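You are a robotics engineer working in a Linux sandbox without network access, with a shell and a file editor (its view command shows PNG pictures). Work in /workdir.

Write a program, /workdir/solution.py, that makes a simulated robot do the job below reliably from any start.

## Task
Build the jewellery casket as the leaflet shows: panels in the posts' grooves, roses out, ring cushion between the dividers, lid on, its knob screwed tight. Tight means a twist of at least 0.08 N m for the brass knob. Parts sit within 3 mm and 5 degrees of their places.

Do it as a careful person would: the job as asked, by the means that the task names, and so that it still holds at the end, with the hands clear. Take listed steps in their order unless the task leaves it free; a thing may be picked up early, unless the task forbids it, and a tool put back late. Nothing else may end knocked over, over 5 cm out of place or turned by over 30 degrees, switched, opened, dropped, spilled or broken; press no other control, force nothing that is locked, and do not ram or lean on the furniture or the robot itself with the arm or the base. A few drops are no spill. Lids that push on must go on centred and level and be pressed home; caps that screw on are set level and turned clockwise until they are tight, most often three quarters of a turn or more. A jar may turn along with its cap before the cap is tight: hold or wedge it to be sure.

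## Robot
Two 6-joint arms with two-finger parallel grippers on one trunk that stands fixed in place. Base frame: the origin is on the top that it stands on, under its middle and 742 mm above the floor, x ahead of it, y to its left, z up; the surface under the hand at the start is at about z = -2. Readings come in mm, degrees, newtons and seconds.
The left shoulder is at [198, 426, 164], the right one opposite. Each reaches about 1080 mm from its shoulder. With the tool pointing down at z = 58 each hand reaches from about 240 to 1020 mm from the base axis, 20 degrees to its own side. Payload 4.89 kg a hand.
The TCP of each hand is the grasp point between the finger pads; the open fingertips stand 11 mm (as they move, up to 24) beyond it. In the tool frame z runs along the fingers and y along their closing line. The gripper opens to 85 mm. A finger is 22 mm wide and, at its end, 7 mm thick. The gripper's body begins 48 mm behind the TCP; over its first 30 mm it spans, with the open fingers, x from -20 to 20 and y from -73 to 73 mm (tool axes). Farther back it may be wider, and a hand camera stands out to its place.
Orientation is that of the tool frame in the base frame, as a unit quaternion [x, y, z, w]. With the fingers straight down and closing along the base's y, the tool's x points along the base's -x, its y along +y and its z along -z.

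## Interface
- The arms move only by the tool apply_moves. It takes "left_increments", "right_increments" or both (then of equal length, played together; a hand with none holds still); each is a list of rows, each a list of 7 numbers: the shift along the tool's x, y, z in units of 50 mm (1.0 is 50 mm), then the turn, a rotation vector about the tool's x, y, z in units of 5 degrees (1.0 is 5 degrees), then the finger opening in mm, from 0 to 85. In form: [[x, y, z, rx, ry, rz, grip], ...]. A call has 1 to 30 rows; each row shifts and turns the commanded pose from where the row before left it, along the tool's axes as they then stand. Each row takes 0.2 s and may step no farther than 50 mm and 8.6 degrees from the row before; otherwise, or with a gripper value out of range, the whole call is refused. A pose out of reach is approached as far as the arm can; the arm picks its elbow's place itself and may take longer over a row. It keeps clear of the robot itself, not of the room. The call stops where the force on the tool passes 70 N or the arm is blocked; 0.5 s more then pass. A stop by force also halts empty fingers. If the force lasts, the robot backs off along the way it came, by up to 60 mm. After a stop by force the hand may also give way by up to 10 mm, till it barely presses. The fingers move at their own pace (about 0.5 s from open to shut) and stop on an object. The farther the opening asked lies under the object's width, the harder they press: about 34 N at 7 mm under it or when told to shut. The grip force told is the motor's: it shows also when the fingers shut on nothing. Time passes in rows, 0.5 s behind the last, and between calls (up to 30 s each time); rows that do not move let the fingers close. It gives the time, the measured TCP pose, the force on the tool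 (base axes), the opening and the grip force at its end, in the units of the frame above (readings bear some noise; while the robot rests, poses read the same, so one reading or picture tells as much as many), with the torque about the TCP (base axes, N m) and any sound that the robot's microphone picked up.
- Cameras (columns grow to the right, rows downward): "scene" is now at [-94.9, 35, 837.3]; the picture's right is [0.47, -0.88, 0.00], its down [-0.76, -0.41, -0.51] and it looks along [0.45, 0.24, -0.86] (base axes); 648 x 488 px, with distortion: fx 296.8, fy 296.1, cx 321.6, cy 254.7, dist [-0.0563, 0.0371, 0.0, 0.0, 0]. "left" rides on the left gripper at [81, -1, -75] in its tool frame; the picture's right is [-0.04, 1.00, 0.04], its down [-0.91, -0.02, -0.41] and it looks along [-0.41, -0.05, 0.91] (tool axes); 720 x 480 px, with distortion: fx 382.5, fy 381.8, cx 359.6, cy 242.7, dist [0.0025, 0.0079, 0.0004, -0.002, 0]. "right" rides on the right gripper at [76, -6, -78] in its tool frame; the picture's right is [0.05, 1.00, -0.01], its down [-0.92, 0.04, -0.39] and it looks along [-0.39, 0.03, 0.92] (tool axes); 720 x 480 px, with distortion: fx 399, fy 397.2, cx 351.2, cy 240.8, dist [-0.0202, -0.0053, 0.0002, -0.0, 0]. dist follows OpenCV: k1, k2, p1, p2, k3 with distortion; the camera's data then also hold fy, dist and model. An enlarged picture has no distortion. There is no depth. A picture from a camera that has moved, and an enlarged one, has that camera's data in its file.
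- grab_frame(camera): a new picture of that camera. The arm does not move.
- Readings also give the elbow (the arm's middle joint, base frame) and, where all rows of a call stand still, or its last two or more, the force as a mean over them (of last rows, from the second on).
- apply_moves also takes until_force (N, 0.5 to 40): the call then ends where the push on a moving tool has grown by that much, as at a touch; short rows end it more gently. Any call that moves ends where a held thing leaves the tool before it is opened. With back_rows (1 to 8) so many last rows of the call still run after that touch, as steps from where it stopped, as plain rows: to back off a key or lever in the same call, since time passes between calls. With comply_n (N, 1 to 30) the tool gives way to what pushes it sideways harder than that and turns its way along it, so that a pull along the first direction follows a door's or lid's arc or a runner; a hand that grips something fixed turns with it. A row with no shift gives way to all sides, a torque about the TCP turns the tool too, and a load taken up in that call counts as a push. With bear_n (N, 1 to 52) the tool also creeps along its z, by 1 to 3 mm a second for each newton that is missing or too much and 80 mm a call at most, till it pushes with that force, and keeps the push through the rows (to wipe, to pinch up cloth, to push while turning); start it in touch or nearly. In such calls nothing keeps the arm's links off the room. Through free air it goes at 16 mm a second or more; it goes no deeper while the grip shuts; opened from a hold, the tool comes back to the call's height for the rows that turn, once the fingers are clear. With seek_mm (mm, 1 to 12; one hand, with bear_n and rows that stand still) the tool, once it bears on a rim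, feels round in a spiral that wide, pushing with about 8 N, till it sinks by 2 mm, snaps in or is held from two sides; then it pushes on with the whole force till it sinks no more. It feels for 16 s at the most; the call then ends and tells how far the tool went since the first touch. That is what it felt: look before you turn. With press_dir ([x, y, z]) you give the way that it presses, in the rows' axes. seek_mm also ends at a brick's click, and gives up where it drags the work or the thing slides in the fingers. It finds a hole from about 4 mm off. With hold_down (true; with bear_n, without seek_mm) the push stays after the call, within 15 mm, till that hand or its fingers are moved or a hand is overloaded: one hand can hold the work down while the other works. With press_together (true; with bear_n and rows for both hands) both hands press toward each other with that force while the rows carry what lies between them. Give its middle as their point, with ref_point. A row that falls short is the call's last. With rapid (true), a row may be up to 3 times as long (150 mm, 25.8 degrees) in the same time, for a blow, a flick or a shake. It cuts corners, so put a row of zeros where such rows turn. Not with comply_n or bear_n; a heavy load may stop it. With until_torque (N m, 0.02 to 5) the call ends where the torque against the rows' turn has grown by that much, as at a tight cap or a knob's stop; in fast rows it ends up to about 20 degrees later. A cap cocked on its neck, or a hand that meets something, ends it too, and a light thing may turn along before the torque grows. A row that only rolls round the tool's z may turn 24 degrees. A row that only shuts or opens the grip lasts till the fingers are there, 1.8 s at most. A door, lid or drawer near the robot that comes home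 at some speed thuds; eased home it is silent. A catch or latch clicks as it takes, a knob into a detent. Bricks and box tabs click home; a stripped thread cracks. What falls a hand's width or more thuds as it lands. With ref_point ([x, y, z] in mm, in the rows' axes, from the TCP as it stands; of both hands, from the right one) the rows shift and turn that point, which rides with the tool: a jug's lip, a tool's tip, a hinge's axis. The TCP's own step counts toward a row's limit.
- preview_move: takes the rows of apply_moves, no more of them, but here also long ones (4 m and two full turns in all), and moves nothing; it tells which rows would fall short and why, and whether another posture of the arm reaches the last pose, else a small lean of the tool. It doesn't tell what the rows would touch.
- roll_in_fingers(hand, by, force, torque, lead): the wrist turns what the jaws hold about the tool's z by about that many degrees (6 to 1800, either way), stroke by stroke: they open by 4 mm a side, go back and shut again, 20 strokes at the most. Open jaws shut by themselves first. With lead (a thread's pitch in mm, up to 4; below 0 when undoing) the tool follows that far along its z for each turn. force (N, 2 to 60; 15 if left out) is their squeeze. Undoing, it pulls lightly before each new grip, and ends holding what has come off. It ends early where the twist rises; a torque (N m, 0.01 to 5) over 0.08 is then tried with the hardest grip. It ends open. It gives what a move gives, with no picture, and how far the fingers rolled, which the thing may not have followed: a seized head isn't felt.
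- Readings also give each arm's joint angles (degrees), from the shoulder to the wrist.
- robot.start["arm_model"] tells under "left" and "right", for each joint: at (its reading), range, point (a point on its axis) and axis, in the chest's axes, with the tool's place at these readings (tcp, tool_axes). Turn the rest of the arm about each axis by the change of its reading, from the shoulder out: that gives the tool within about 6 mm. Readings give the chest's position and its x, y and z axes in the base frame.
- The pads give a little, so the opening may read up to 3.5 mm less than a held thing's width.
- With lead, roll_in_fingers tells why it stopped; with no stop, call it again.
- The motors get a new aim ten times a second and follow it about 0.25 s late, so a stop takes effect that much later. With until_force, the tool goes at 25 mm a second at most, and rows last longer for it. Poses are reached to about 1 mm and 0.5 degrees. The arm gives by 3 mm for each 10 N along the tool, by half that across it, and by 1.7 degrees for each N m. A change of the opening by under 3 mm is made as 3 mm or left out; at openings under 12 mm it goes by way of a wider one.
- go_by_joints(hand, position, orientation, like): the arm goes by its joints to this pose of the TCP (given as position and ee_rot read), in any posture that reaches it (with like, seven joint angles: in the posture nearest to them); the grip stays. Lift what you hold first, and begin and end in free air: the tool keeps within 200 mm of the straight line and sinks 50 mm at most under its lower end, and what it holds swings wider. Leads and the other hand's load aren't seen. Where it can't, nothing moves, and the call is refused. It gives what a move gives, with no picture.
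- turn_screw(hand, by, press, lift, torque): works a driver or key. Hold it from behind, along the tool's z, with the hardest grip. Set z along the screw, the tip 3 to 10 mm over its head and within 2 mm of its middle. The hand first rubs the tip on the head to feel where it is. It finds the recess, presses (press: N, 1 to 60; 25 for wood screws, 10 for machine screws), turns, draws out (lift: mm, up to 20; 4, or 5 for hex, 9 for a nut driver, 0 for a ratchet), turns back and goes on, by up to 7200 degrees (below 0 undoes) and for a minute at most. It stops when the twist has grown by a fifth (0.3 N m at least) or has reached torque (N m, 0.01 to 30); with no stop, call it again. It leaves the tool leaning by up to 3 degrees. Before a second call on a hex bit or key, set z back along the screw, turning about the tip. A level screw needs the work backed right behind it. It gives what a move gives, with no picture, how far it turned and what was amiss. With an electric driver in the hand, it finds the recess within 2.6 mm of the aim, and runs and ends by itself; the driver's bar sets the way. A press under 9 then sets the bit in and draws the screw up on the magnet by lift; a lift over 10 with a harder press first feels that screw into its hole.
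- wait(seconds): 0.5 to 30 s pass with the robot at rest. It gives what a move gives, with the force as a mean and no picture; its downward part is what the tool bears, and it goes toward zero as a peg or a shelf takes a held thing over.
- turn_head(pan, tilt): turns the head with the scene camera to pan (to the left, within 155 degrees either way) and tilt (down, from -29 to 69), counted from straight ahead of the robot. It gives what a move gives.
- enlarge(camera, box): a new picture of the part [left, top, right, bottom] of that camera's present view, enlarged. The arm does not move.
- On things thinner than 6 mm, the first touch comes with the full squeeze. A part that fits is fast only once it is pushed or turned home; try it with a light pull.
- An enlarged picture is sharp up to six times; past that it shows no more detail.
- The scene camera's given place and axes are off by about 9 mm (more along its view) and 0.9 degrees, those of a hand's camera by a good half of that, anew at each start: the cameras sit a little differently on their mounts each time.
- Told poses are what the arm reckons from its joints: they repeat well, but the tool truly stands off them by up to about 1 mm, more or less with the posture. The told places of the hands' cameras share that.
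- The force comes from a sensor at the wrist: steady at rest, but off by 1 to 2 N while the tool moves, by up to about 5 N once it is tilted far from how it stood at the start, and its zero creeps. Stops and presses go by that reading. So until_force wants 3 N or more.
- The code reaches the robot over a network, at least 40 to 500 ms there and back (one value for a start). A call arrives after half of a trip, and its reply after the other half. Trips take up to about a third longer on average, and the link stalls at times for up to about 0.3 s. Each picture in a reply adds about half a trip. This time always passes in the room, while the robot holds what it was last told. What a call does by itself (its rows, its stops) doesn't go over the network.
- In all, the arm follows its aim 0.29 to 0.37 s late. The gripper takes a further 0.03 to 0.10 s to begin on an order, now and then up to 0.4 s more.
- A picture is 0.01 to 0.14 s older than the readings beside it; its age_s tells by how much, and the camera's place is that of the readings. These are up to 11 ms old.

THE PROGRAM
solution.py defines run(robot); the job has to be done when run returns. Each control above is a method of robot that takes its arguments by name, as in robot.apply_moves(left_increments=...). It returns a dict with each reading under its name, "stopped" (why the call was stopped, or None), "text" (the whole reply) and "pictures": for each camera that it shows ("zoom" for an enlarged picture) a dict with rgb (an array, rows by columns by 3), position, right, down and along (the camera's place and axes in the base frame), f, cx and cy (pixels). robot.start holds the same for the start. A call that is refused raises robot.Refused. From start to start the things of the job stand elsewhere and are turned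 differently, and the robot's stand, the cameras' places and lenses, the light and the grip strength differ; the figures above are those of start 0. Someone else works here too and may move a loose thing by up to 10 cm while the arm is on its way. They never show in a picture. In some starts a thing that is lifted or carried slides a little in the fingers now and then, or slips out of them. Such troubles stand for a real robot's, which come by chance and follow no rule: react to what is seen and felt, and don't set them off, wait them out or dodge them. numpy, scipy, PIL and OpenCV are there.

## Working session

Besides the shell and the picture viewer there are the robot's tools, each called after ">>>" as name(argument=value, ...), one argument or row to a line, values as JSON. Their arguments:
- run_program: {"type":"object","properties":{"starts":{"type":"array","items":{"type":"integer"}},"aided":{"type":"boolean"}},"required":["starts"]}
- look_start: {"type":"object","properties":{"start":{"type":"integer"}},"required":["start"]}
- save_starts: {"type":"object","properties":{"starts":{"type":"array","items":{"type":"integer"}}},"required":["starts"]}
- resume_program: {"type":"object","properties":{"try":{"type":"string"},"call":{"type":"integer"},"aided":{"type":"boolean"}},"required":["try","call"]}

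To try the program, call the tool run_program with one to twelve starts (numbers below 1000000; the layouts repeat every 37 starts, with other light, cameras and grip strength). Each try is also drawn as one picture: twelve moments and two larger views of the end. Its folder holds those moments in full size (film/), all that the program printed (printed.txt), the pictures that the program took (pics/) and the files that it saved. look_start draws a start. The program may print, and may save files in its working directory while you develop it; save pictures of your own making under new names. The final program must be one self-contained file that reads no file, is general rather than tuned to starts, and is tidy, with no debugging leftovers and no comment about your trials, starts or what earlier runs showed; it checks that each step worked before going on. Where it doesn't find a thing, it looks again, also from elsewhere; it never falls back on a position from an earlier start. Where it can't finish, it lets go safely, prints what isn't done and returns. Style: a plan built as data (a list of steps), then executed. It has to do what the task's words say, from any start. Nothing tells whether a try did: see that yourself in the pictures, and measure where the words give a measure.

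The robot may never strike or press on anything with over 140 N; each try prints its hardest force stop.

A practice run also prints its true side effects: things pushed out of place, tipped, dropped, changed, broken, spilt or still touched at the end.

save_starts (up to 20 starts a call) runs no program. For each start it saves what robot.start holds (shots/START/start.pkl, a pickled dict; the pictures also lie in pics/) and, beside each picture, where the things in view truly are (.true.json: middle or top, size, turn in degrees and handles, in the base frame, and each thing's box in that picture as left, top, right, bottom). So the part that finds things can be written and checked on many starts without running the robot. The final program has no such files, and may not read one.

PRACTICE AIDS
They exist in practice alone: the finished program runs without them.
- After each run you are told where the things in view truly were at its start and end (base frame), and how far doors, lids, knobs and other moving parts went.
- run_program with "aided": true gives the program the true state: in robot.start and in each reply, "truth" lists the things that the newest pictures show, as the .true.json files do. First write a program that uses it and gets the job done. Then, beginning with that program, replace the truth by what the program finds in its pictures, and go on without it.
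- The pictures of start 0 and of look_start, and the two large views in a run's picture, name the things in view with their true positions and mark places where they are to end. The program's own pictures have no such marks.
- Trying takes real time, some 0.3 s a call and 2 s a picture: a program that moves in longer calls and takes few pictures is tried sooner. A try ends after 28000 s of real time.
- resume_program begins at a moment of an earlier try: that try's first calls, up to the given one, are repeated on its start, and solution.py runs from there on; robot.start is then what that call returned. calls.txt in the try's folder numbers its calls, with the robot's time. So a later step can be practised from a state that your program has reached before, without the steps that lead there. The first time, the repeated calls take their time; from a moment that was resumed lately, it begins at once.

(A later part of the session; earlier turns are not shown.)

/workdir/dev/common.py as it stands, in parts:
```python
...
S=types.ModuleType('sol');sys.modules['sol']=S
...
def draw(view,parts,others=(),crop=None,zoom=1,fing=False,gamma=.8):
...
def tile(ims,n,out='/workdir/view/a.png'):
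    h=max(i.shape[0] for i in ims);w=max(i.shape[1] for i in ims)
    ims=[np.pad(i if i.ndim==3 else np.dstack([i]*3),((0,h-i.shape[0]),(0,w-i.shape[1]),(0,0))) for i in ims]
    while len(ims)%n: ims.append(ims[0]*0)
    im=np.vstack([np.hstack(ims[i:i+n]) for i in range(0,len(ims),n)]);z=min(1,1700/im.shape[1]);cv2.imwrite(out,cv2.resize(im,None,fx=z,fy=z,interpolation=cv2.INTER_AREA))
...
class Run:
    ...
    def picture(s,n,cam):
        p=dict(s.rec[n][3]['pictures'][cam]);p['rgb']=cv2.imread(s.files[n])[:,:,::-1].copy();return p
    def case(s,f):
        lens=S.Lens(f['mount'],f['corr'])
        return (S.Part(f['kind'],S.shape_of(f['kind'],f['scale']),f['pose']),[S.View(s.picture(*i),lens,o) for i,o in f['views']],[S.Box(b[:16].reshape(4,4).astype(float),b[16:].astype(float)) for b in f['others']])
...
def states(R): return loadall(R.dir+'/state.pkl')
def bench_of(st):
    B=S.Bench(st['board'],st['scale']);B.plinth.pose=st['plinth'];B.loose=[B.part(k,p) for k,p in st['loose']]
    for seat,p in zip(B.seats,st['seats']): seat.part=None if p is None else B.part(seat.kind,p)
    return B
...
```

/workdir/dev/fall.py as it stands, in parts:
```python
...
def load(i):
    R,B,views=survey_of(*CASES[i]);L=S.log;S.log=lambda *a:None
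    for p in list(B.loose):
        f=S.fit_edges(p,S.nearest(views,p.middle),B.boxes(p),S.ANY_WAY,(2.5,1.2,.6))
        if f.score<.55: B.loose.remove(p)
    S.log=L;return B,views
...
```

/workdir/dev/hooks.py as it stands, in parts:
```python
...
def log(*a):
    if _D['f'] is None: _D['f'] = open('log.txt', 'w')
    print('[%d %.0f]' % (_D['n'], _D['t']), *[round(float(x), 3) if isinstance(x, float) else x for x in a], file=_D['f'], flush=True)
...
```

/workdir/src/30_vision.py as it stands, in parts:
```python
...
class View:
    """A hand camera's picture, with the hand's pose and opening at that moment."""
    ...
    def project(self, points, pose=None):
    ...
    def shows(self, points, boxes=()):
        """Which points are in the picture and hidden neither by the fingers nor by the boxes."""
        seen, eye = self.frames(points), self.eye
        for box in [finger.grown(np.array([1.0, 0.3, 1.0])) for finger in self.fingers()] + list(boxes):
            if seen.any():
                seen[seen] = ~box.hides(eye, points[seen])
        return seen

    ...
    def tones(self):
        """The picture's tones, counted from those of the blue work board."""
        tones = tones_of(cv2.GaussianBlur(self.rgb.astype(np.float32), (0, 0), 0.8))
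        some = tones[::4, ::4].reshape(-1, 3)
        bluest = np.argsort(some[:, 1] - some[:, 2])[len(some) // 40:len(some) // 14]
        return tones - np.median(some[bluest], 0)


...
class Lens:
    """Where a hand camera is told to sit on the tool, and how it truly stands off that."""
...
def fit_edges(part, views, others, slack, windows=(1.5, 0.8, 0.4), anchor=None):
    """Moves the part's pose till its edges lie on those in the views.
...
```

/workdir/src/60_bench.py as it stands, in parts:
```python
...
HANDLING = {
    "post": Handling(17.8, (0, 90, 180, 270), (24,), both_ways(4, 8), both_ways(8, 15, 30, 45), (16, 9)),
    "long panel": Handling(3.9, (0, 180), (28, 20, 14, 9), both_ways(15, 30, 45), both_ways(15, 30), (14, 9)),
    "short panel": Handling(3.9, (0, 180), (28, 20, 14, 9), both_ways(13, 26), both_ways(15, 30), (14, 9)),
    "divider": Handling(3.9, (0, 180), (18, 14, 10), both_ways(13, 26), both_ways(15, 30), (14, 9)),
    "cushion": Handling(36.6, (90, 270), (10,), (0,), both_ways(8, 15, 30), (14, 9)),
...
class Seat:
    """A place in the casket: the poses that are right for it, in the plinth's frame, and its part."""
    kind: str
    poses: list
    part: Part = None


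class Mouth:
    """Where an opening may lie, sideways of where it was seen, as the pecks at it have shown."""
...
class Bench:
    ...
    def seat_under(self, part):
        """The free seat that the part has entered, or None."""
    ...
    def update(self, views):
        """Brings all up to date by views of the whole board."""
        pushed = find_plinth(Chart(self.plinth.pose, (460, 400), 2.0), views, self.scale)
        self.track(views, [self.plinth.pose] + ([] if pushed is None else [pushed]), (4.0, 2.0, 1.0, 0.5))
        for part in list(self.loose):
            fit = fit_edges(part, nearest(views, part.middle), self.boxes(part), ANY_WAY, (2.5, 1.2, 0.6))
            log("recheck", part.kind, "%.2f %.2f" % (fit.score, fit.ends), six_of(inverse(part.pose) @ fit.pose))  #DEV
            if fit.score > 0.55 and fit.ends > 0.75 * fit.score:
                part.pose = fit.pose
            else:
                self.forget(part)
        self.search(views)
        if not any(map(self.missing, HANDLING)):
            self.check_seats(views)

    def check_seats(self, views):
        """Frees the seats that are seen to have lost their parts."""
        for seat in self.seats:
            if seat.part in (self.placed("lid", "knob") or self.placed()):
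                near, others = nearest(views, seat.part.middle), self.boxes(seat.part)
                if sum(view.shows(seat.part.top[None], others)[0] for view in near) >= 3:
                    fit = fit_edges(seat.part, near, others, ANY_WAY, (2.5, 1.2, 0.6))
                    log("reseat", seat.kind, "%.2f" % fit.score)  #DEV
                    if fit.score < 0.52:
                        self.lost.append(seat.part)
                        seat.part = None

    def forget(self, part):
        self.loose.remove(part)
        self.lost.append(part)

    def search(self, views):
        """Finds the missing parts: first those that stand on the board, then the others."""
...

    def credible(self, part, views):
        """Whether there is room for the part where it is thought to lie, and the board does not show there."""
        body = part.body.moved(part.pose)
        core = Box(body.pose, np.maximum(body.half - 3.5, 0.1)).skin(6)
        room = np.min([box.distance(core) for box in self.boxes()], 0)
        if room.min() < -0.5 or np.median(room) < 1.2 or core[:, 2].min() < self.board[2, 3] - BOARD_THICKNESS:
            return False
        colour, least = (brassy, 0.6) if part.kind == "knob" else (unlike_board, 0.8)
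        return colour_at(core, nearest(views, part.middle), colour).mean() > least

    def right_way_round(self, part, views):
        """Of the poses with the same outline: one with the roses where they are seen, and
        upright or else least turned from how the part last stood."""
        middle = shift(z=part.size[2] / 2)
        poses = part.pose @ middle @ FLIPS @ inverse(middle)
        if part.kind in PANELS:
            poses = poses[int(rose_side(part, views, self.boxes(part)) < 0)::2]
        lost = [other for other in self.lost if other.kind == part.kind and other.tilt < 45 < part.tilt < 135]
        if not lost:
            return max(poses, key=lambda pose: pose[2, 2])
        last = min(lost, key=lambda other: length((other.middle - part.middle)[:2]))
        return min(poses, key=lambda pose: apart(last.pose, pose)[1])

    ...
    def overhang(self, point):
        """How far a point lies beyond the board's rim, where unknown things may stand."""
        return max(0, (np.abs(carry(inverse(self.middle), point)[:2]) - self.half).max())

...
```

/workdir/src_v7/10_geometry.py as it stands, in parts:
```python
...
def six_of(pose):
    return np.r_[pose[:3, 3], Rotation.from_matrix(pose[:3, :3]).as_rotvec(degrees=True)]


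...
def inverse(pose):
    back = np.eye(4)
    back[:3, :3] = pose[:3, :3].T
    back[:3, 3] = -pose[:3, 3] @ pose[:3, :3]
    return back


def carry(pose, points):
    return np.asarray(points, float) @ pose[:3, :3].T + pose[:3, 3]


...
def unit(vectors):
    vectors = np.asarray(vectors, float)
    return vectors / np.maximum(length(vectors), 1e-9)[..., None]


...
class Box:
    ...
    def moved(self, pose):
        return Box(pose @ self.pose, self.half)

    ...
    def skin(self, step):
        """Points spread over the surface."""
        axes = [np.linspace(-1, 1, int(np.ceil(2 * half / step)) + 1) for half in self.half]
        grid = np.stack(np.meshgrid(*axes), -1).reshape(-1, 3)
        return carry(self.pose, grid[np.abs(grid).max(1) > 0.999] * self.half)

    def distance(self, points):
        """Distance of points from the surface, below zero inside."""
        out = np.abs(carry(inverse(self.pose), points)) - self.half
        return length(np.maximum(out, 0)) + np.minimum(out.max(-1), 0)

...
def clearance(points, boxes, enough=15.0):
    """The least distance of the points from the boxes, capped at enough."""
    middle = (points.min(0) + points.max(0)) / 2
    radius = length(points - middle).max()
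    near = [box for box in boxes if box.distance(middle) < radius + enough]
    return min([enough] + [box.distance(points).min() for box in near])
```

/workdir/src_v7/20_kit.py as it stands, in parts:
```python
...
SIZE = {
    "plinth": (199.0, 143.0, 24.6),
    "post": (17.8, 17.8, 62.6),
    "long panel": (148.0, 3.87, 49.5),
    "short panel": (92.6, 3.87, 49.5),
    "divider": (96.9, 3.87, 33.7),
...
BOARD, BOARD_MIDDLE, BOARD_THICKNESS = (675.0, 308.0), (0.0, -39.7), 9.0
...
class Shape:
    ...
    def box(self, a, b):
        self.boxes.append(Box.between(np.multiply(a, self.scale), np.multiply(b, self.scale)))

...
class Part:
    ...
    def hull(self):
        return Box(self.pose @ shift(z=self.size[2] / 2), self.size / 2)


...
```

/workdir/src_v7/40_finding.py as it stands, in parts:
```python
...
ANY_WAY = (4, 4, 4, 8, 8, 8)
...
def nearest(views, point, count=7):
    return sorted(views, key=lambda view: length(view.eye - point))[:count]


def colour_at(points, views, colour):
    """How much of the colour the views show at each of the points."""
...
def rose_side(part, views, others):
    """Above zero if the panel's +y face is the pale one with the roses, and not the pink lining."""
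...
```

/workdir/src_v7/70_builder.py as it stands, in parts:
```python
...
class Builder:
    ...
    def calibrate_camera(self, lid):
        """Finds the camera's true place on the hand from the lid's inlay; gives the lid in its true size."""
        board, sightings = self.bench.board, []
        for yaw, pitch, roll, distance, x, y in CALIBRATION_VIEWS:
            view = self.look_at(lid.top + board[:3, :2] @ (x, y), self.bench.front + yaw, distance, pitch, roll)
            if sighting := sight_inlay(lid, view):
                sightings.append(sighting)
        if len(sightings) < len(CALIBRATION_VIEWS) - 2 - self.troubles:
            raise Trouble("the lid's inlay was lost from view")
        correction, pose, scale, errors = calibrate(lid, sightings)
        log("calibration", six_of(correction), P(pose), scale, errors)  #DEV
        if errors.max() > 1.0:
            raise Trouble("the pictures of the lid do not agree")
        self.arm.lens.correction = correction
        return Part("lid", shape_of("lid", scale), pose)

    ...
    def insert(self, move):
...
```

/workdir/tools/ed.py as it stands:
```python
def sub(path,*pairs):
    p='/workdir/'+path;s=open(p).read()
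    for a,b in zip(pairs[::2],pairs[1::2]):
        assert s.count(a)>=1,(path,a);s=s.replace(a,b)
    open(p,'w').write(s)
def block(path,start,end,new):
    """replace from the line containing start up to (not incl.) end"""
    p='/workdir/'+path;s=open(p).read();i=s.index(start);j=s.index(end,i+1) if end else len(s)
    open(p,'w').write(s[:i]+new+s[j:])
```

```bash
cd /workdir && awk '/STEP.*cushion/{p=1} p' runs/028_start205/log.txt | grep -v -E "preview|settle|standing" | cut -c1-170 | head -120
```

```text
[813 955] ==== STEP 14 cushion
[816 955] MOVE cushion (152.9 200.2 6.3 yaw -93.7 tilt 3.2) pitch 0 cost 2.6 (375.0 255.9 30.4 yaw 50.3 tilt 0.0) True
[822 961] measure divider 0.79 0.75 [0.29 0.14 0.   0.   0.   0.15] (387.9 271.8 25.0 yaw 140.8 tilt 0.3)
[822 961] measure divider 0.74 0.71 [-0.14 -0.08  0.    0.03 -0.    0.15] (361.9 239.8 25.1 yaw -39.4 tilt 0.1)
[822 961] measure long panel 0.92 0.92 [ 0.22 -0.02 -0.   -0.01  0.    0.17] (337.5 288.0 24.4 yaw 50.3 tilt 0.2)
[822 961] measure long panel 0.76 0.59 [-0.76  0.02 -0.07  0.11 -0.01  0.27] (414.3 225.6 24.4 yaw -129.5 tilt 0.1)
[822 961] fitting -0.109 -0.115 0.308 [-0.64 -0.12  0.32  0.    0.33  0.33 -0.59 -0.52]
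[830 969] measure cushion 0.77 0.76 [ 1.11 -0.27  1.37 -0.96 -4.81  0.35] (152.5 199.0 7.6 yaw -93.5 tilt 2.0)
[830 969] measure cushion 0.78 0.78 [-0.03  0.21  0.21  0.12  0.06 -0.02] (152.7 199.0 7.8 yaw -93.5 tilt 2.0)
[833 975] feel 29.1 of 32.4 False 4.0 [0.2 0.2 0.5] [-0.01 -0.05 -0.01] [ 0.79  0.51 -0.21  0.09]
[834 977] gripped 34.6 [0.8 0.5 0.8]
[835 980] feel -16.4 of -16.0 False 5.0 [ 0.8 -0.2 -0.7] [ 0.04 -0.12 -0.  ] [-0.56 -0.95  0.11  0.  ]
[838 988] STOPPED stopped in row 7 (left hand): the held thing left the tool; the commanded pose is now the measured one
[838 988] TROUBLE the arm stopped: stopped in row 7 (left hand): the held thing left the tool; the commanded pose is now the measured one 
[839 990] gripped 25.1 [ 0.  -0.5 -0.2]
[840 991] opened 44.6 [ 0.2 -0.7 -0.2]
[843 995] ==== PLAN 3 find the parts
[888 1031] ==== STEP 15 survey
[888 1031] plinth match 0.307
[888 1031] track 0.66 [-0.48 -0.   -0.27  0.03 -0.04  0.  ]
[888 1031] recheck lid 0.87 0.83 [-0.05 -0.1   0.09 -0.04 -0.07  0.02]
[888 1031] recheck cushion 0.01 0.03 [-0.6  -0.97  0.01 -0.28  1.78  0.07]
[888 1031] recheck knob 0.70 0.81 [-0.26  0.04  0.04 -0.15  0.08  4.27]
[888 1031] fallen [('cushion', 0.62, [421, 283, 96], 11)]
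[888 1031] reseat post 0.74
[888 1031] reseat post 0.80
[888 1031] reseat post 0.76
[888 1031] reseat post 0.77
[888 1031] reseat short panel 0.76
[888 1031] reseat short panel 0.78
[888 1031] reseat divider 0.68
[888 1031] reseat divider 0.32
[888 1031] survey ['lid', 'knob', 'cushion']
[888 1031] ==== STEP 16 rescue cushion
[892 1031] ASIDE cushion (419.2 280.5 81.8 yaw -129.5 tilt 10.6) pitch 0 cost 1.9 (208.3 192.3 7.4 yaw -69.3 tilt 0.0)
[900 1072] measure cushion 0.30 0.05 [-3.56 -3.37  0.75 -9.2   9.11  0.73] (418.9 285.5 81.8 yaw -129.5 tilt 9.4)
[900 1072] TROUBLE the cushion is not where it was thought to be 
[901 1074] opened 60.4 [ 1.3 -0.1  0.4]
[904 1078] ==== PLAN 3 find the parts
[949 1114] ==== STEP 17 survey
[949 1114] plinth match 0.326
[949 1114] track 0.69 [ 0.17 -0.15 -0.15 -0.   -0.03 -0.04]
[949 1114] recheck lid 0.92 0.92 [-0.05  0.22  0.17  0.08  0.14 -0.03]
[949 1114] recheck knob 0.68 0.78 [ 0.07  0.09  0.2  -0.08  0.15  5.9 ]
[949 1114] recheck cushion 0.16 0.22 [ -3.06  -3.46  -1.54 -14.33  11.68   2.91]
[949 1114] fallen [('divider', 0.98, [297, 133, 7], 74)]
[949 1114] fallen [('cushion', 0.73, [359, 231, 66], 113)]
[949 1114] reseat post 0.76
[949 1114] reseat post 0.80
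[949 1114] reseat post 0.79
[949 1114] reseat post 0.75
[949 1114] reseat long panel 0.80
[949 1114] reseat short panel 0.83
[949 1114] reseat short panel 0.81
[949 1114] reseat divider 0.86
[949 1114] survey ['lid', 'knob', 'divider', 'cushion']
[949 1114] ==== STEP 18 rescue cushion
[1002 1150] HAND OVER cushion (346.1 230.5 61.1 yaw -130.3 tilt 67.4) [ 23.23 -25.2   13.99  61.52 -80.18 -80.18] [   0.      3.04   40.84  119.27 -119.27   15.7 ] (170.3
[1010 1166] measure cushion 0.86 0.82 [ 0.51  0.19 -0.02  0.1  -0.3   0.45] (346.0 230.1 61.4 yaw -129.3 tilt 67.6)
[1010 1166] measure cushion 0.92 0.92 [ 0.19 -0.22 -0.08 -0.03 -0.07  0.06] (345.8 230.2 61.6 yaw -129.1 tilt 67.7)
[1013 1172] feel 29.3 of 29.3 False 4.0 [-0.6  0.   0.5] [-0.05 -0.   -0.01] [ 0.24 -0.25 -0.04 -0.03]
[1014 1174] gripped 28.4 [-0.1  0.1  0.2]
[1015 1176] feel -16.1 of -16.0 False 5.0 [-0.2  0.  -1.2] [-0.07  0.02  0.02] [-0.51  0.4   0.    0.  ]
[1021 1195] feel 34.6 of 35.0 False 4.0 [-0.6 -0.4  0.7] [-0.04  0.09 -0.01] [-0.2   0.2  -0.5  -0.12]
[1022 1197] gripped 35.3 [ 0.1 -1.8  0.8]
[1031 1222] feel 15.0 of 15.2 False 4.0 [ 0.4 -0.7  0.4] [-0.11  0.01 -0.02] [-0.38 -0.34 -0.05 -0.02]
[1032 1226] feel 7.6 of 18.2 True 3.5 [ 0.6 -1.2  0.3] [-0.15  0.03 -0.03] [ 2.08 -0.   -0.05 -0.02]
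[1033 1227] opened 43.9 [ 0.4 -1.   0. ]
[1082 1274] ==== STEP 19 survey
[1082 1274] plinth match 0.308
[1082 1274] track 0.71 [-0.08  0.07  0.08 -0.01 -0.02  0.02]
[1082 1274] recheck lid 0.92 0.89 [ 0.2  -0.12 -0.02 -0.11 -0.15  0.04]
[1082 1274] recheck knob 0.68 0.78 [ 0.28 -0.12 -0.46  0.1  -0.18 -1.57]
[1082 1274] recheck divider 0.99 0.92 [ 2.08 -0.21  0.85  0.24 -1.08 -0.76]
[1082 1274] reseat post 0.73
[1082 1274] reseat post 0.80
[1082 1274] reseat post 0.79
[1082 1274] reseat post 0.75
[1082 1274] reseat long panel 0.78
[1082 1274] reseat short panel 0.84
[1082 1274] reseat short panel 0.83
[1082 1274] reseat divider 0.87
[1082 1274] survey ['lid', 'knob', 'divider', 'cushion']
[1082 1274] ==== STEP 20 rescue divider
[1082 1274] ==== STEP 21 divider
[1082 1274] TROUBLE no divider stands ready 
[1084 1282] ==== PLAN 3 find the parts
[1129 1319] ==== STEP 22 survey
[1129 1319] plinth match 0.341
[1129 1319] track 0.74 [-0.15 -0.01  0.06 -0.    0.    0.01]
[1129 1319] recheck lid 0.90 0.84 [ 0.02 -0.04 -0.29  0.09  0.07 -0.02]
[1129 1319] recheck knob 0.62 0.73 [-0.37  0.03  0.54  0.14  0.1   0.54]
[1129 1319] recheck divider 0.46 0.29 [-6.78 -2.64 -0.12  3.4  10.32 11.06]
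[1129 1319] recheck cushion 0.71 0.70 [ 0.12  0.23 -0.1   0.14 -0.67 -0.01]
[1129 1319] fallen [('divider', 0.88, [377, 258, 51], 80)]
[1129 1319] reseat post 0.81
[1129 1319] reseat post 0.81
[1129 1319] reseat post 0.76
[1129 1319] reseat post 0.80
[1129 1319] reseat long panel 0.87
[1129 1319] reseat short panel 0.84
[1129 1319] reseat short panel 0.84
[1129 1319] reseat divider 0.85
[1129 1319] survey ['lid', 'knob', 'cushion', 'divider']
[1129 1319] ==== STEP 23 rescue divider
[1170 1350] HAND OVER divider (367.4 246.2 48.5 yaw -39.5 tilt 79.6) [  12.    -17.28   15.98   -0.   -127.28 -127.28] [-29.33   0.    38.33 178.46   0.    23.49] (227.3 
[1178 1365] measure divider 0.76 0.67 [-0.08 -4.89 -0.15 -4.61  0.2  -1.66] (366.7 245.4 53.3 yaw -39.9 tilt 84.2)
[1178 1365] measure divider 0.86 0.86 [-0.03 -0.14 -0.02  0.11  0.01 -0.02] (366.6 245.4 53.5 yaw -39.9 tilt 84.1)
[1181 1372] feel 33.0 of 31.9 False 4.0 [ 0.7  0.1 -0.3] [ 0.06  0.08 -0.03] [ 0.27 -0.21  0.25 -0.3 ]
[1182 1373] gripped 24.8 [1.8 2.8 3. ]
[1182 1373] TROUBLE the fingers did not close on the divider 
[1183 1375] opened 40.9 [ 0.5  0.1 -0.1]
[1186 1379] ==== PLAN 3 find the parts
[1231 1415] ==== STEP 24 survey
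[1231 1415] plinth match 0.305
[1231 1415] track 0.66 [-0.06  0.16  0.06  0.02 -0.03 -0.08]
[1231 1415] recheck lid 0.91 0.85 [-0.01 -0.13  0.21 -0.13 -0.03  0.01]
[1231 1415] recheck knob 0.68 0.78 [ 0.22 -0.04 -0.3  -0.29 -0.27 -2.59]
[1231 1415] recheck cushion 0.71 0.72 [-0.22  0.29 -0.75  1.49  1.9   0.07]
[1231 1415] recheck divider 0.50 0.63 [ 0.73 -0.91 -0.3   4.78 -0.07  1.71]
```

```bash
cd /workdir && grep -E "reseat.* 0\.([0-4]|5[0-9])" runs/*/log.txt | cut -c1-120; cat dev/fall.py; cd dev && python - <<'EOF'
from common import *
S.log=lambda *a:None
R=Run('028_start205');sts=states(R)
st=[s for s in sts if s['number']==15][0];nx=[s for s in sts if s['number']==16][0]
lens=S.Lens(*st['arm'][:2]);views=[S.View(R.picture(*i),lens,o) for i,o in st['views']]
B=bench_of(nx);c=[p for p in B.loose if p.kind=='cushion']
tile([draw(v,c) for v in S.nearest(views,B.plinth.middle,6)],3)
EOF
```

```text
runs/018_start28/log.txt:[783 1078] reseat long panel 0.34
runs/018_start28/log.txt:[943 1251] reseat long panel 0.46
runs/018_start28/log.txt:[1031 1392] reseat long panel 0.40
runs/018_start28/log.txt:[1087 1449] reseat long panel 0.32
runs/018_start28/log.txt:[1199 1564] reseat long panel 0.48
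runs/018_start28/log.txt:[1255 1622] reseat long panel 0.35
runs/028_start205/log.txt:[888 1031] reseat divider 0.32
runs/028_start205/log.txt:[1231 1415] reseat divider 0.53
runs/028_start205/log.txt:[1278 1482] reseat divider 0.59
runs/028_start205/log.txt:[1372 1617] reseat divider 0.58
runs/028_start205/log.txt:[1466 1726] reseat divider 0.56
runs/028_start205/log.txt:[1513 1795] reseat divider 0.49
from common import *
CASES=[('015_start17',-1),('015_start23',-1),('015_start24',-1),('015_start25',-1),('015_start27',-1),('015_start7',-1),('013_start11',-1),('013_start20',-1),('013_start28',-1),('017_start17',1),('017_start21',2),('017_start29',-1),('017_start31',4),('019_start194',2),('019_start194',3),('019_start194',-1),('019_start196',5),('019_start196',6),('019_start196',2),('024_start196',1)]
def load(i):
    R,B,views=survey_of(*CASES[i]);L=S.log;S.log=lambda *a:None
    for p in list(B.loose):
        f=S.fit_edges(p,S.nearest(views,p.middle),B.boxes(p),S.ANY_WAY,(2.5,1.2,.6))
        if f.score<.55: B.loose.remove(p)
    S.log=L;return B,views
def fake_arm(side='left'):
    a=S.Arm.__new__(S.Arm);a.handedness=1 if side=='left' else -1;a.shoulder=np.array([60.,420*a.handedness,164.]);a.can_reach=lambda p:True;return a
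def updated(i):
    import os
    R,B,views=survey_of(*CASES[i]);f='/tmp/upd%d.pkl'%i;L=S.log;S.log=lambda *a:None
    if not os.path.exists(f):
        B.update(views);pickle.dump([(p.kind,p.pose) for p in B.loose],open(f,'wb'))
    B.loose=[B.part(k,p) for k,p in pickle.load(open(f,'rb'))];S.log=L;return B,views
```

View /workdir/view/a.png

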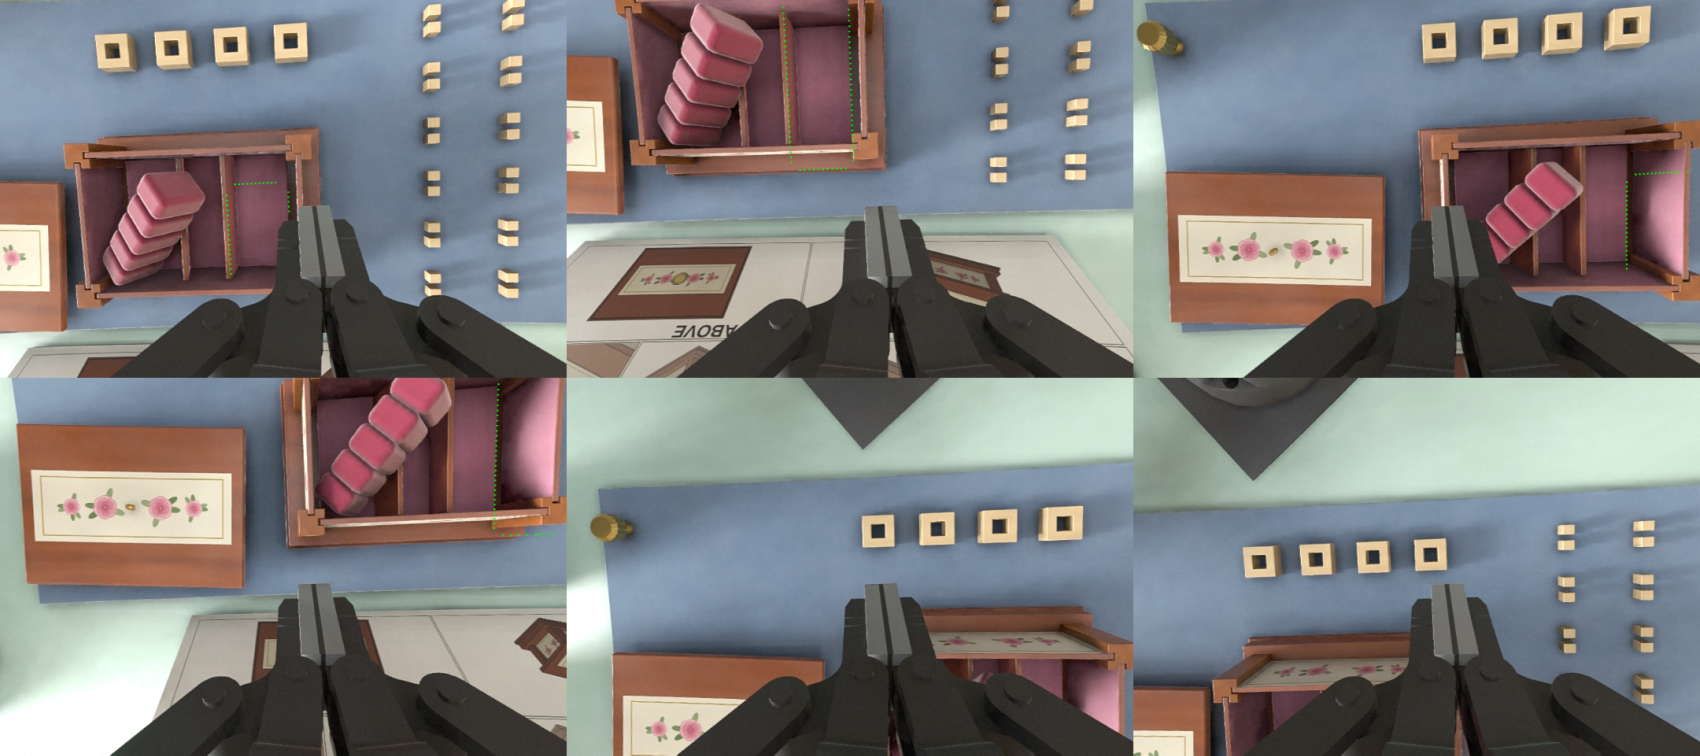

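```bash
cd /workdir && python - <<'EOF'
import sys; sys.path.insert(0,'/workdir/tools')
from ed import *
sub('src/70_builder.py','        if errors.max() > 1.0:\n','        if errors.mean() > 0.6 + self.troubles / 5:\n')
sub('src/60_bench.py',
'''    part: Part = None

''','''    part: Part = None
    former: Part = None    # the part as it sat here before it was missed

''')
block('src/60_bench.py','        for part in list(self.loose):\n            fit = fit_edges(part, nearest','    def check_seats',
'''        self.recall_seats(views)
        for part in list(self.loose):
            if not self.confirm(part, views, 0.55):
                self.forget(part)
        self.search(views)
        if not any(map(self.missing, HANDLING)) and not any(part.fallen for part in self.loose):
            self.check_seats(views)

    def confirm(self, part, views, least):
        """Whether the part is seen about where it was; if so, its pose is brought up to date."""
        fit = fit_edges(part, nearest(views, part.middle), self.boxes(part), ANY_WAY, (2.5, 1.2, 0.6))
        log("recheck", part.kind, "%.2f %.2f" % (fit.score, fit.ends), six_of(inverse(part.pose) @ fit.pose))  #DEV
        if seen := fit.score > least and fit.ends > 0.75 * fit.score:
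            part.pose = fit.pose
        return seen

    def recall_seats(self, views):
        """Takes up the parts again that were missed in their seats, but are seen there after all."""
        for seat in self.seats:
            if seat.former and not seat.part and self.confirm(seat.former, views, 0.6):
                self.loose = [part for part in self.loose
                              if part.kind != seat.kind or self.seat_under(part) not in (None, seat)] + [seat.former]
                seat.former = None

''')
sub('src/60_bench.py','''                        seat.part = None
''','''                        seat.part, seat.former = None, seat.part
''')
block('src/60_bench.py','    def credible(self, part, views):','    def right_way_round',
'''    def credible(self, part, views):
        """Whether the part has room and support where it is thought to lie, and the board does not show there."""
        body, boxes, near = part.body.moved(part.pose), self.boxes(), nearest(views, part.middle)
        core = Box(body.pose, np.maximum(body.half - 3.5, 0.1)).skin(6)
        room = np.min([box.distance(core) for box in boxes], 0)
        if room.min() < -0.5 or np.median(room) < 1.2 or core[:, 2].min() < self.board[2, 3] - BOARD_THICKNESS:
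            return False
        if not self.overhang(part.middle) and clearance(part.hull().skin(6), boxes + self.surroundings) > 6:
            return False
        colour, least = (brassy, 0.6) if part.kind == "knob" else (unlike_board, 0.8)
        return (colour_at(core, near, colour).mean() > least
                and sum(view.shows(core, boxes).mean() for view in near) > 1)

''')
EOF
python - <<'EOF'
import glob,re,collections,numpy as np
D=collections.defaultdict(list)
for f in sorted(glob.glob('/workdir/runs/0[12][6-9]_*/log.txt')):
    n=f.split('/')[-2];first=True;tr=False
    for l in open(f):
        if 'TROUBLE' in l: tr=True
        if m:=re.search(r'(board match) ([\d.]+)',l): D[m[1]].append((float(m[2]),n))
        if first and (m:=re.search(r'(lid match|plinth match) ([\d.]+)',l)): D[m[1]].append((float(m[2]),n))
        if m:=re.search(r'inlay [\d.]+ ([\d.]+)',l): D['inlay'].append((float(m[1]),n))
        if m:=re.search(r'\] plinth \(.*\[(.*)\]',l): D['plinth fit'].append((max(map(float,re.findall(r'0\.\d+',m[1]))),n))
        if first and (m:=re.search(r'standing ([a-z ]+) match ([\d.]+) fit ([\d.]+) cover ([\d.]+)',l)):
            if float(m[3])>.5 and float(m[4])>.75:
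                for k,i in(('match',2),('fit',3),('cover',4)): D['standing %s %s'%(m[1],k)].append((float(m[i]),n))
        if first and (m:=re.search(r'rose \[(.*)\]',l)): a,b=map(float,m[1].split());D['rose'].append((round(abs(a-b),2),n))
        if first and (m:=re.search(r'grooves \[(.*)\]',l)): v=sorted(map(float,re.findall(r'0\.\d+',m[1])));D['grooves'].append((round(v[-1]-v[-2],2),n)) if v[-1]>.5 else 0
        if not tr and (m:=re.search(r'measure ([a-z ]+) ([\d.]+) ([\d.]+)',l)): D['measure worst '+m[1]].append((float(m[3]),n))
        if '] survey [' in l: first=False
for k,v in sorted(D.items()):
    v.sort();print(k,len(v),'median',v[len(v)//2][0],'lowest',[(a,b[1:3]+b[9:]) for a,b in v[:4]])
EOF
```

```text
board match 71 median 0.622 lowest [(0.349, '26202'), (0.361, '26200'), (0.413, '1712'), (0.451, '26203')]
grooves 461 median 0.07 lowest [(0.0, '26205'), (0.0, '26205'), (0.01, '19196'), (0.01, '19196')]
inlay 852 median 0.993 lowest [(0.936, '1734'), (0.941, '1730'), (0.941, '1734'), (0.941, '28205')]
lid match 133 median 0.786 lowest [(0.591, '19185'), (0.604, '28223'), (0.616, '1734'), (0.639, '1828')]
measure worst cushion 149 median 0.8 lowest [(0.01, '1820'), (0.46, '1821'), (0.46, '28223'), (0.59, '1733')]
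measure worst divider 379 median 0.83 lowest [(0.08, '26206'), (0.11, '1832'), (0.15, '19187'), (0.16, '19187')]
measure worst knob 153 median 0.76 lowest [(0.38, '1729'), (0.39, '28224'), (0.41, '26206'), (0.42, '19190')]
measure worst lid 162 median 0.92 lowest [(0.59, '1734'), (0.69, '26206'), (0.71, '1729'), (0.72, '1832')]
measure worst long panel 684 median 0.87 lowest [(0.1, '1832'), (0.14, '28224'), (0.15, '19187'), (0.17, '1811')]
measure worst plinth 290 median 0.73 lowest [(0.4, '26200'), (0.44, '1831'), (0.48, '1817'), (0.49, '19186')]
measure worst post 1286 median 0.9 lowest [(0.43, '19188'), (0.61, '19187'), (0.62, '19193'), (0.62, '19195')]
measure worst short panel 405 median 0.89 lowest [(0.1, '19187'), (0.16, '1832'), (0.18, '28224'), (0.25, '1826')]
plinth fit 62 median 0.91 lowest [(0.78, '1617'), (0.78, '1717'), (0.78, '1817'), (0.82, '26204')]
plinth match 180 median 0.918 lowest [(0.654, '1734'), (0.735, '28221'), (0.761, '28221'), (0.761, '28221')]
rose 245 median 0.4 lowest [(0.06, '1731'), (0.06, '26197'), (0.07, '1831'), (0.08, '28227')]
standing cushion cover 61 median 1.0 lowest [(1.0, '1610'), (1.0, '1615'), (1.0, '1617'), (1.0, '1710')]
standing cushion fit 61 median 0.66 lowest [(0.56, '1712'), (0.57, '1832'), (0.57, '26200'), (0.58, '28221')]
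standing cushion match 61 median 0.61 lowest [(0.54, '26208'), (0.56, '1712'), (0.56, '1733'), (0.57, '26207')]
standing divider cover 122 median 1.0 lowest [(0.93, '19187'), (1.0, '1610'), (1.0, '1610'), (1.0, '1615')]
standing divider fit 122 median 0.74 lowest [(0.6, '1717'), (0.63, '26204'), (0.65, '19191'), (0.65, '26206')]
standing divider match 122 median 0.44 lowest [(0.33, '28231'), (0.34, '1735'), (0.35, '1717'), (0.35, '1835')]
standing knob cover 62 median 1.0 lowest [(0.96, '26198'), (1.0, '1610'), (1.0, '1615'), (1.0, '1617')]
standing knob fit 62 median 0.69 lowest [(0.61, '1817'), (0.61, '1832'), (0.63, '19191'), (0.63, '26203')]
standing knob match 62 median 0.72 lowest [(0.6, '1610'), (0.6, '1710'), (0.61, '1810'), (0.66, '19194')]
standing long panel cover 123 median 1.0 lowest [(0.87, '1817'), (0.89, '1717'), (0.94, '1835'), (0.96, '1735')]
standing long panel fit 123 median 0.77 lowest [(0.6, '1717'), (0.6, '1817'), (0.61, '1617'), (0.61, '1717')]
standing long panel match 123 median 0.49 lowest [(0.4, '19191'), (0.41, '26206'), (0.42, '1734'), (0.42, '28223')]
standing post cover 235 median 1.0 lowest [(0.98, '1710'), (0.98, '1715'), (0.99, '1610'), (0.99, '1617')]
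standing post fit 235 median 0.74 lowest [(0.56, '19191'), (0.61, '1617'), (0.62, '1617'), (0.62, '1717')]
standing post match 235 median 0.45 lowest [(0.3, '26207'), (0.31, '1721'), (0.31, '1821'), (0.33, '1828')]
standing short panel cover 121 median 1.0 lowest [(1.0, '1610'), (1.0, '1610'), (1.0, '1615'), (1.0, '1615')]
standing short panel fit 121 median 0.79 lowest [(0.67, '26203'), (0.68, '1732'), (0.68, '1832'), (0.69, '1729')]
standing short panel match 121 median 0.5 lowest [(0.37, '1831'), (0.38, '1731'), (0.38, '19188'), (0.39, '26208')]
```

```bash
cd /workdir && python - <<'EOF'
import glob,re
rows=[];g=[]
for f in sorted(glob.glob('/workdir/runs/0[12][6-9]_*/log.txt')):
    n=f.split('/')[-2];last=None
    for l in open(f):
        if m:=re.search(r'rose \[(.*)\]',l): a,b=map(float,m[1].split());rows.append((round(abs(a-b),2),n,l.split(']')[0],a,b))
        if m:=re.search(r'grooves \[(.*)\]',l): last=sorted(map(float,re.findall(r'0\.\d+',m[1])))
        if (m:=re.search(r'standing post match ([\d.]+) fit ([\d.]+) cover ([\d.]+)',l)) and float(m[2])>.5 and float(m[3])>.75: g.append((round(last[-1]-last[-2],2),n,last))
for r in sorted(rows)[:14]: print(r)
for r in sorted(g)[:8]: print(r)
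EOF
cd dev && python - <<'EOF'
from common import *
ims=[]
for name in('026_start197','028_start227'):
    R=Run(name);sts=states(R);st=sts[0];nx=sts[1]
    lens=S.Lens(*st['arm'][:2]);views=[S.View(R.picture(*i),lens,o) for i,o in st['views']]
    B=bench_of(nx);L=S.log;S.log=lambda *a:None
    p=min((p for p in B.loose if p.kind in S.PANELS),key=lambda p:S.rose_side(p,views,B.boxes(p)));S.log=L
    print(name,p.kind,S.rose_side(p,views,B.boxes(p)))
    ims+=[draw(v,[p],B.boxes(p),crop=280) for v in views[-6:]]
tile(ims,6)
EOF
```

```text
(0.06, '017_start31', '[100 102', -0.15, -0.21)
(0.06, '026_start197', '[101 106', -0.15, -0.09)
(0.07, '018_start31', '[100 102', -0.15, -0.22)
(0.08, '028_start227', '[101 136', -0.34, -0.26)
(0.11, '019_start189', '[429 620', -0.15, -0.26)
(0.12, '018_start28', '[100 109', -0.27, -0.15)
(0.12, '018_start28', '[170 231', -0.15, -0.27)
(0.12, '018_start35', '[335 488', -0.15, -0.27)
(0.12, '018_start35', '[408 621', -0.15, -0.27)
(0.13, '019_start185', '[101 141', -0.15, -0.28)
(0.15, '017_start34', '[100 118', -0.15, -0.3)
(0.15, '019_start189', '[256 350', -0.15, -0.3)
(0.17, '019_start185', '[101 141', -0.15, -0.32)
(0.17, '019_start189', '[183 223', -0.15, -0.32)
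(0.01, '026_start203', [0.54, 0.58, 0.66, 0.67])
(0.03, '017_start34', [0.49, 0.54, 0.63, 0.66])
(0.04, '017_start12', [0.54, 0.6, 0.65, 0.69])
(0.04, '017_start31', [0.52, 0.58, 0.62, 0.66])
(0.04, '017_start35', [0.57, 0.62, 0.7, 0.74])
(0.04, '018_start20', [0.52, 0.58, 0.64, 0.68])
(0.04, '018_start31', [0.52, 0.57, 0.62, 0.66])
(0.04, '018_start35', [0.58, 0.63, 0.7, 0.74])
rose [-0.09 -0.15]
026_start197 short panel 0.062202005386352496
rose [-0.26 -0.34]
028_start227 short panel 0.08236568450927734
```

View /workdir/view/a.png

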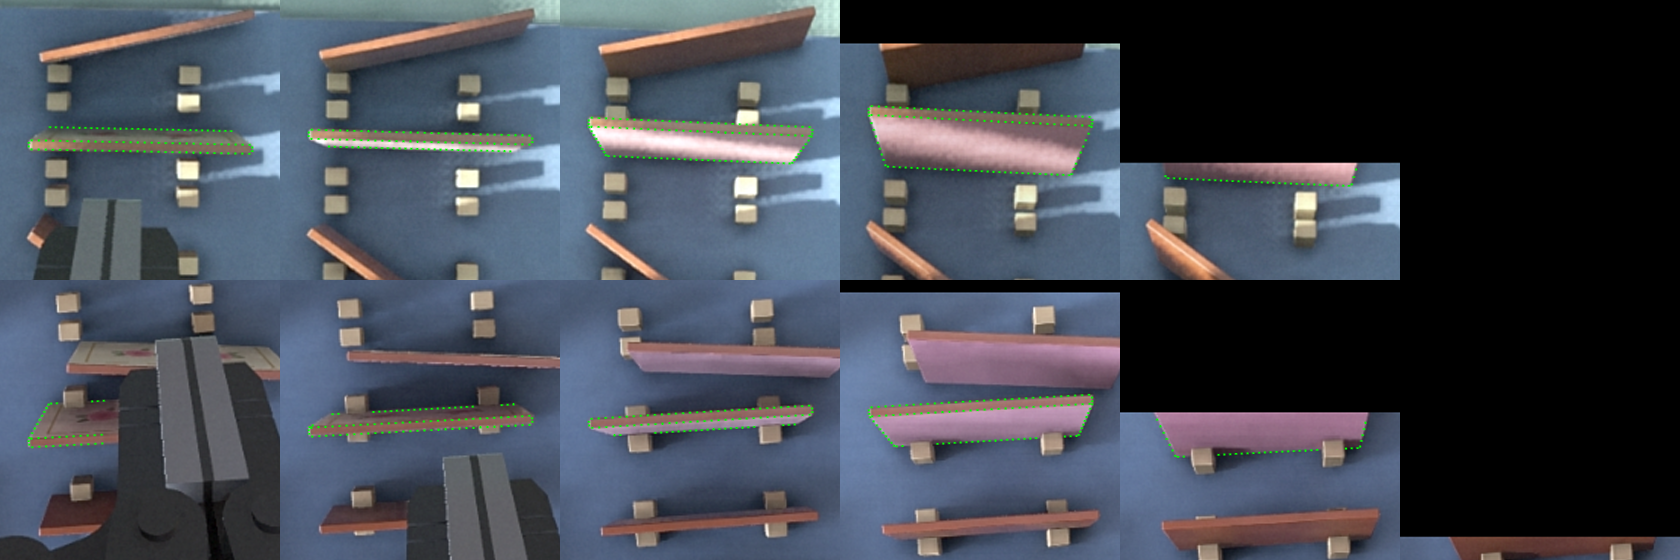

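```bash
cd /workdir/dev && cat > inside2.py <<'EOF'
"""inside2.py RUNNAME... : views of the open casket after the cushion / last panel went in (dev runs)"""
from common import *
ims=[]
for name in sys.argv[1:]:
    R=Run(name)
    fs=[f for f in R.fits if f['tag']=='look_over.measure' and f['kind'] in('cushion','divider','short panel')]
    if not fs: continue
    for (n,c),o in fs[-1]['views']:
        im=(255*(cv2.imread(R.files[n-1])/255.)**.7).astype(np.uint8)[30:450,110:610].copy();cv2.putText(im,name,(5,25),0,.8,(0,255,255),2);ims.append(im)
tile(ims,6 if len(ims)>12 else 4)
EOF
python inside2.py 026_start197 028_start227 018_start31 019_start185
```

```text
(no output)
```

View /workdir/view/a.png

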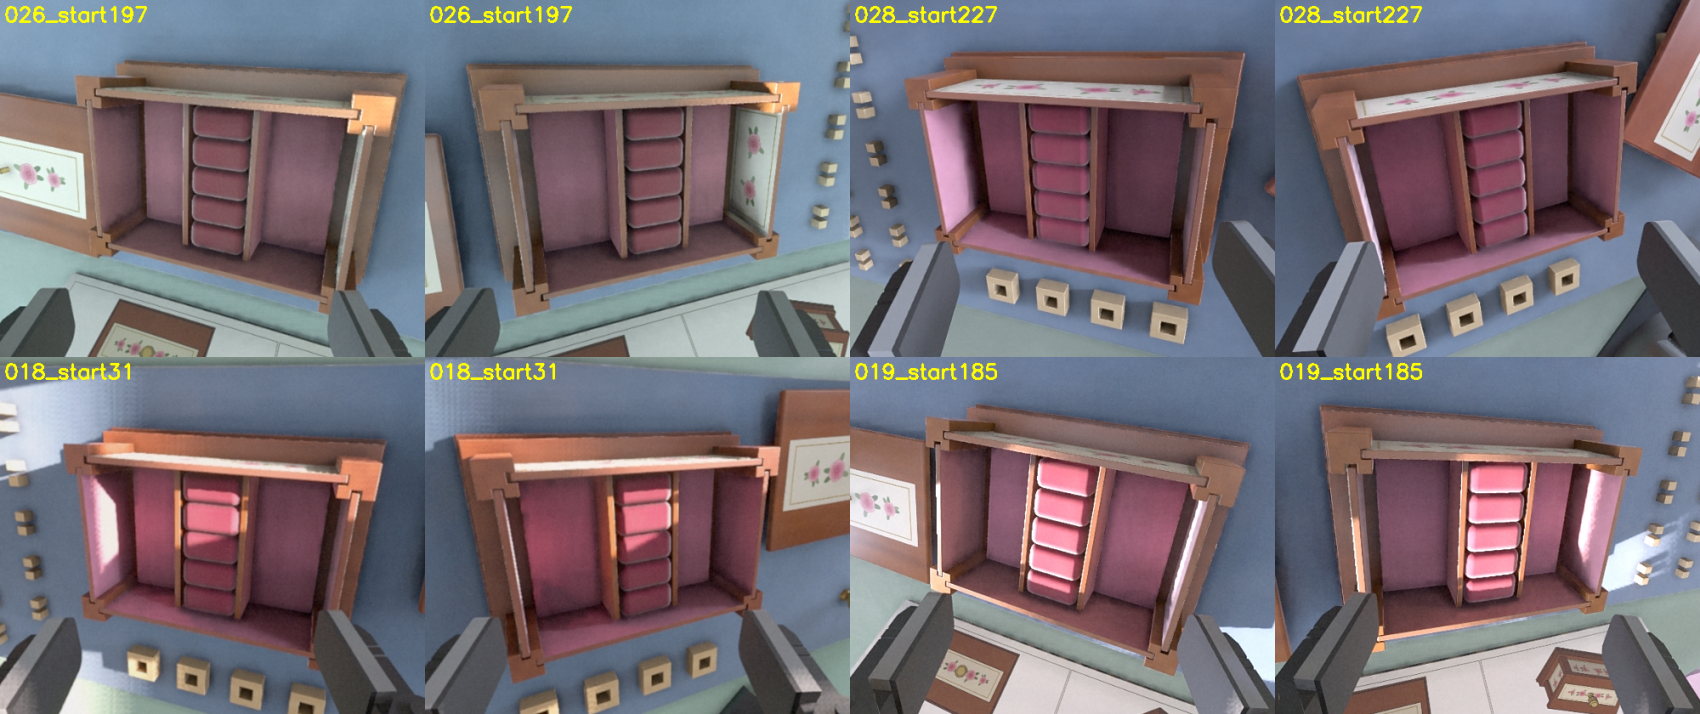

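```bash
cd /workdir/dev && cat > faces.py <<'EOF'
from common import *
from multiprocessing import Pool
S.log=lambda *a:None
def faces(part,views,others):
    size=part.size;out=[]
    x,z=np.meshgrid(np.linspace(-.5,.5,int(S.SIZE[part.kind][0]))*size[0],np.linspace(1,0,50)*size[2])
    for side in(1,-1):
        pts=S.carry(part.pose,np.c_[x.ravel(),np.full(x.size,side*(size[1]/2+.2)),z.ravel()])
        for v in views:
            facing=S.unit(v.eye-pts)@part.pose[:3,1]*side;seen=(facing>.05)&v.shows(pts,others)
            if seen.sum()<50: continue
            c,r=np.round(np.clip(v.project(pts),0,v.size-1)).astype(int).T
            out.append(dict(side=side,facing=facing.reshape(x.shape).astype(np.float16),seen=seen.reshape(x.shape),rgb=v.rgb[r,c].reshape(*x.shape,3),tones=v.tones[r,c].reshape(*x.shape,3).astype(np.float16)))
    return out
def one(name):
    out=[]
    try: R=Run(name);sts=states(R)
    except Exception: return out
    if not sts[0].get('views'): return out
    lens=S.Lens(*sts[0]['arm'][:2]);views=[S.View(R.picture(*i),lens,o) for i,o in sts[0]['views']];B=bench_of(sts[1])
    for p in B.loose:
        if p.kind in S.PANELS: out.append((name,'survey',p.kind,p.pose,faces(p,views,B.boxes(p))))
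    for f in R.fits:
        if f['kind'] in S.PANELS and f['tag'] in('look_over.measure','pick.measure') and len(f['views'])==2:
            part,views,others=R.case(f);part.pose=f['out'];out.append((name,f['tag'][:4],f['kind'],f['out'],faces(part,views,others)))
    return out
if __name__=='__main__':
    cv2.setNumThreads(1)
    names=[d.split('/')[-1] for r in('018','019','026','028') for d in sorted(glob.glob(f'/workdir/runs/{r}_start*'))]
    with Pool(2) as p: rows=sum(p.map(one,names),[])
    pickle.dump(rows,open('/tmp/faces.pkl','wb'));print(len(rows))
EOF
OMP_NUM_THREADS=1 timeout 560 python faces.py && python - <<'EOF'
from common import *
rows=pickle.load(open('/tmp/faces.pkl','rb'))
by={}
for name,tag,kind,pose,fs in rows:
    if tag!='look': continue
    col=[]
    for side in(1,-1):
        f=[x for x in fs if x['side']==side]
        if f: f=max(f,key=lambda x:(x['facing'].astype(float)*x['seen']).sum());im=(255*(f['rgb'][:,:,::-1]/255.)**.7*f['seen'][...,None]).astype(np.uint8)
        else: im=np.zeros((50,int(S.SIZE[kind][0]),3),np.uint8)
        col.append(cv2.resize(im,(im.shape[1]*2//3,33),interpolation=cv2.INTER_AREA))
    by.setdefault(name,[]).append(np.pad(np.vstack(col),((14,4),(0,2),(0,0))))
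ims=[]
for n,v in by.items():
    im=np.ascontiguousarray(np.pad(np.hstack(v),((0,0),(0,340),(0,0)))[:,:340]);cv2.putText(im,n,(2,11),0,.4,(0,255,255),1);ims.append(im)
tile(ims,5)
EOF
```

```text
572
```

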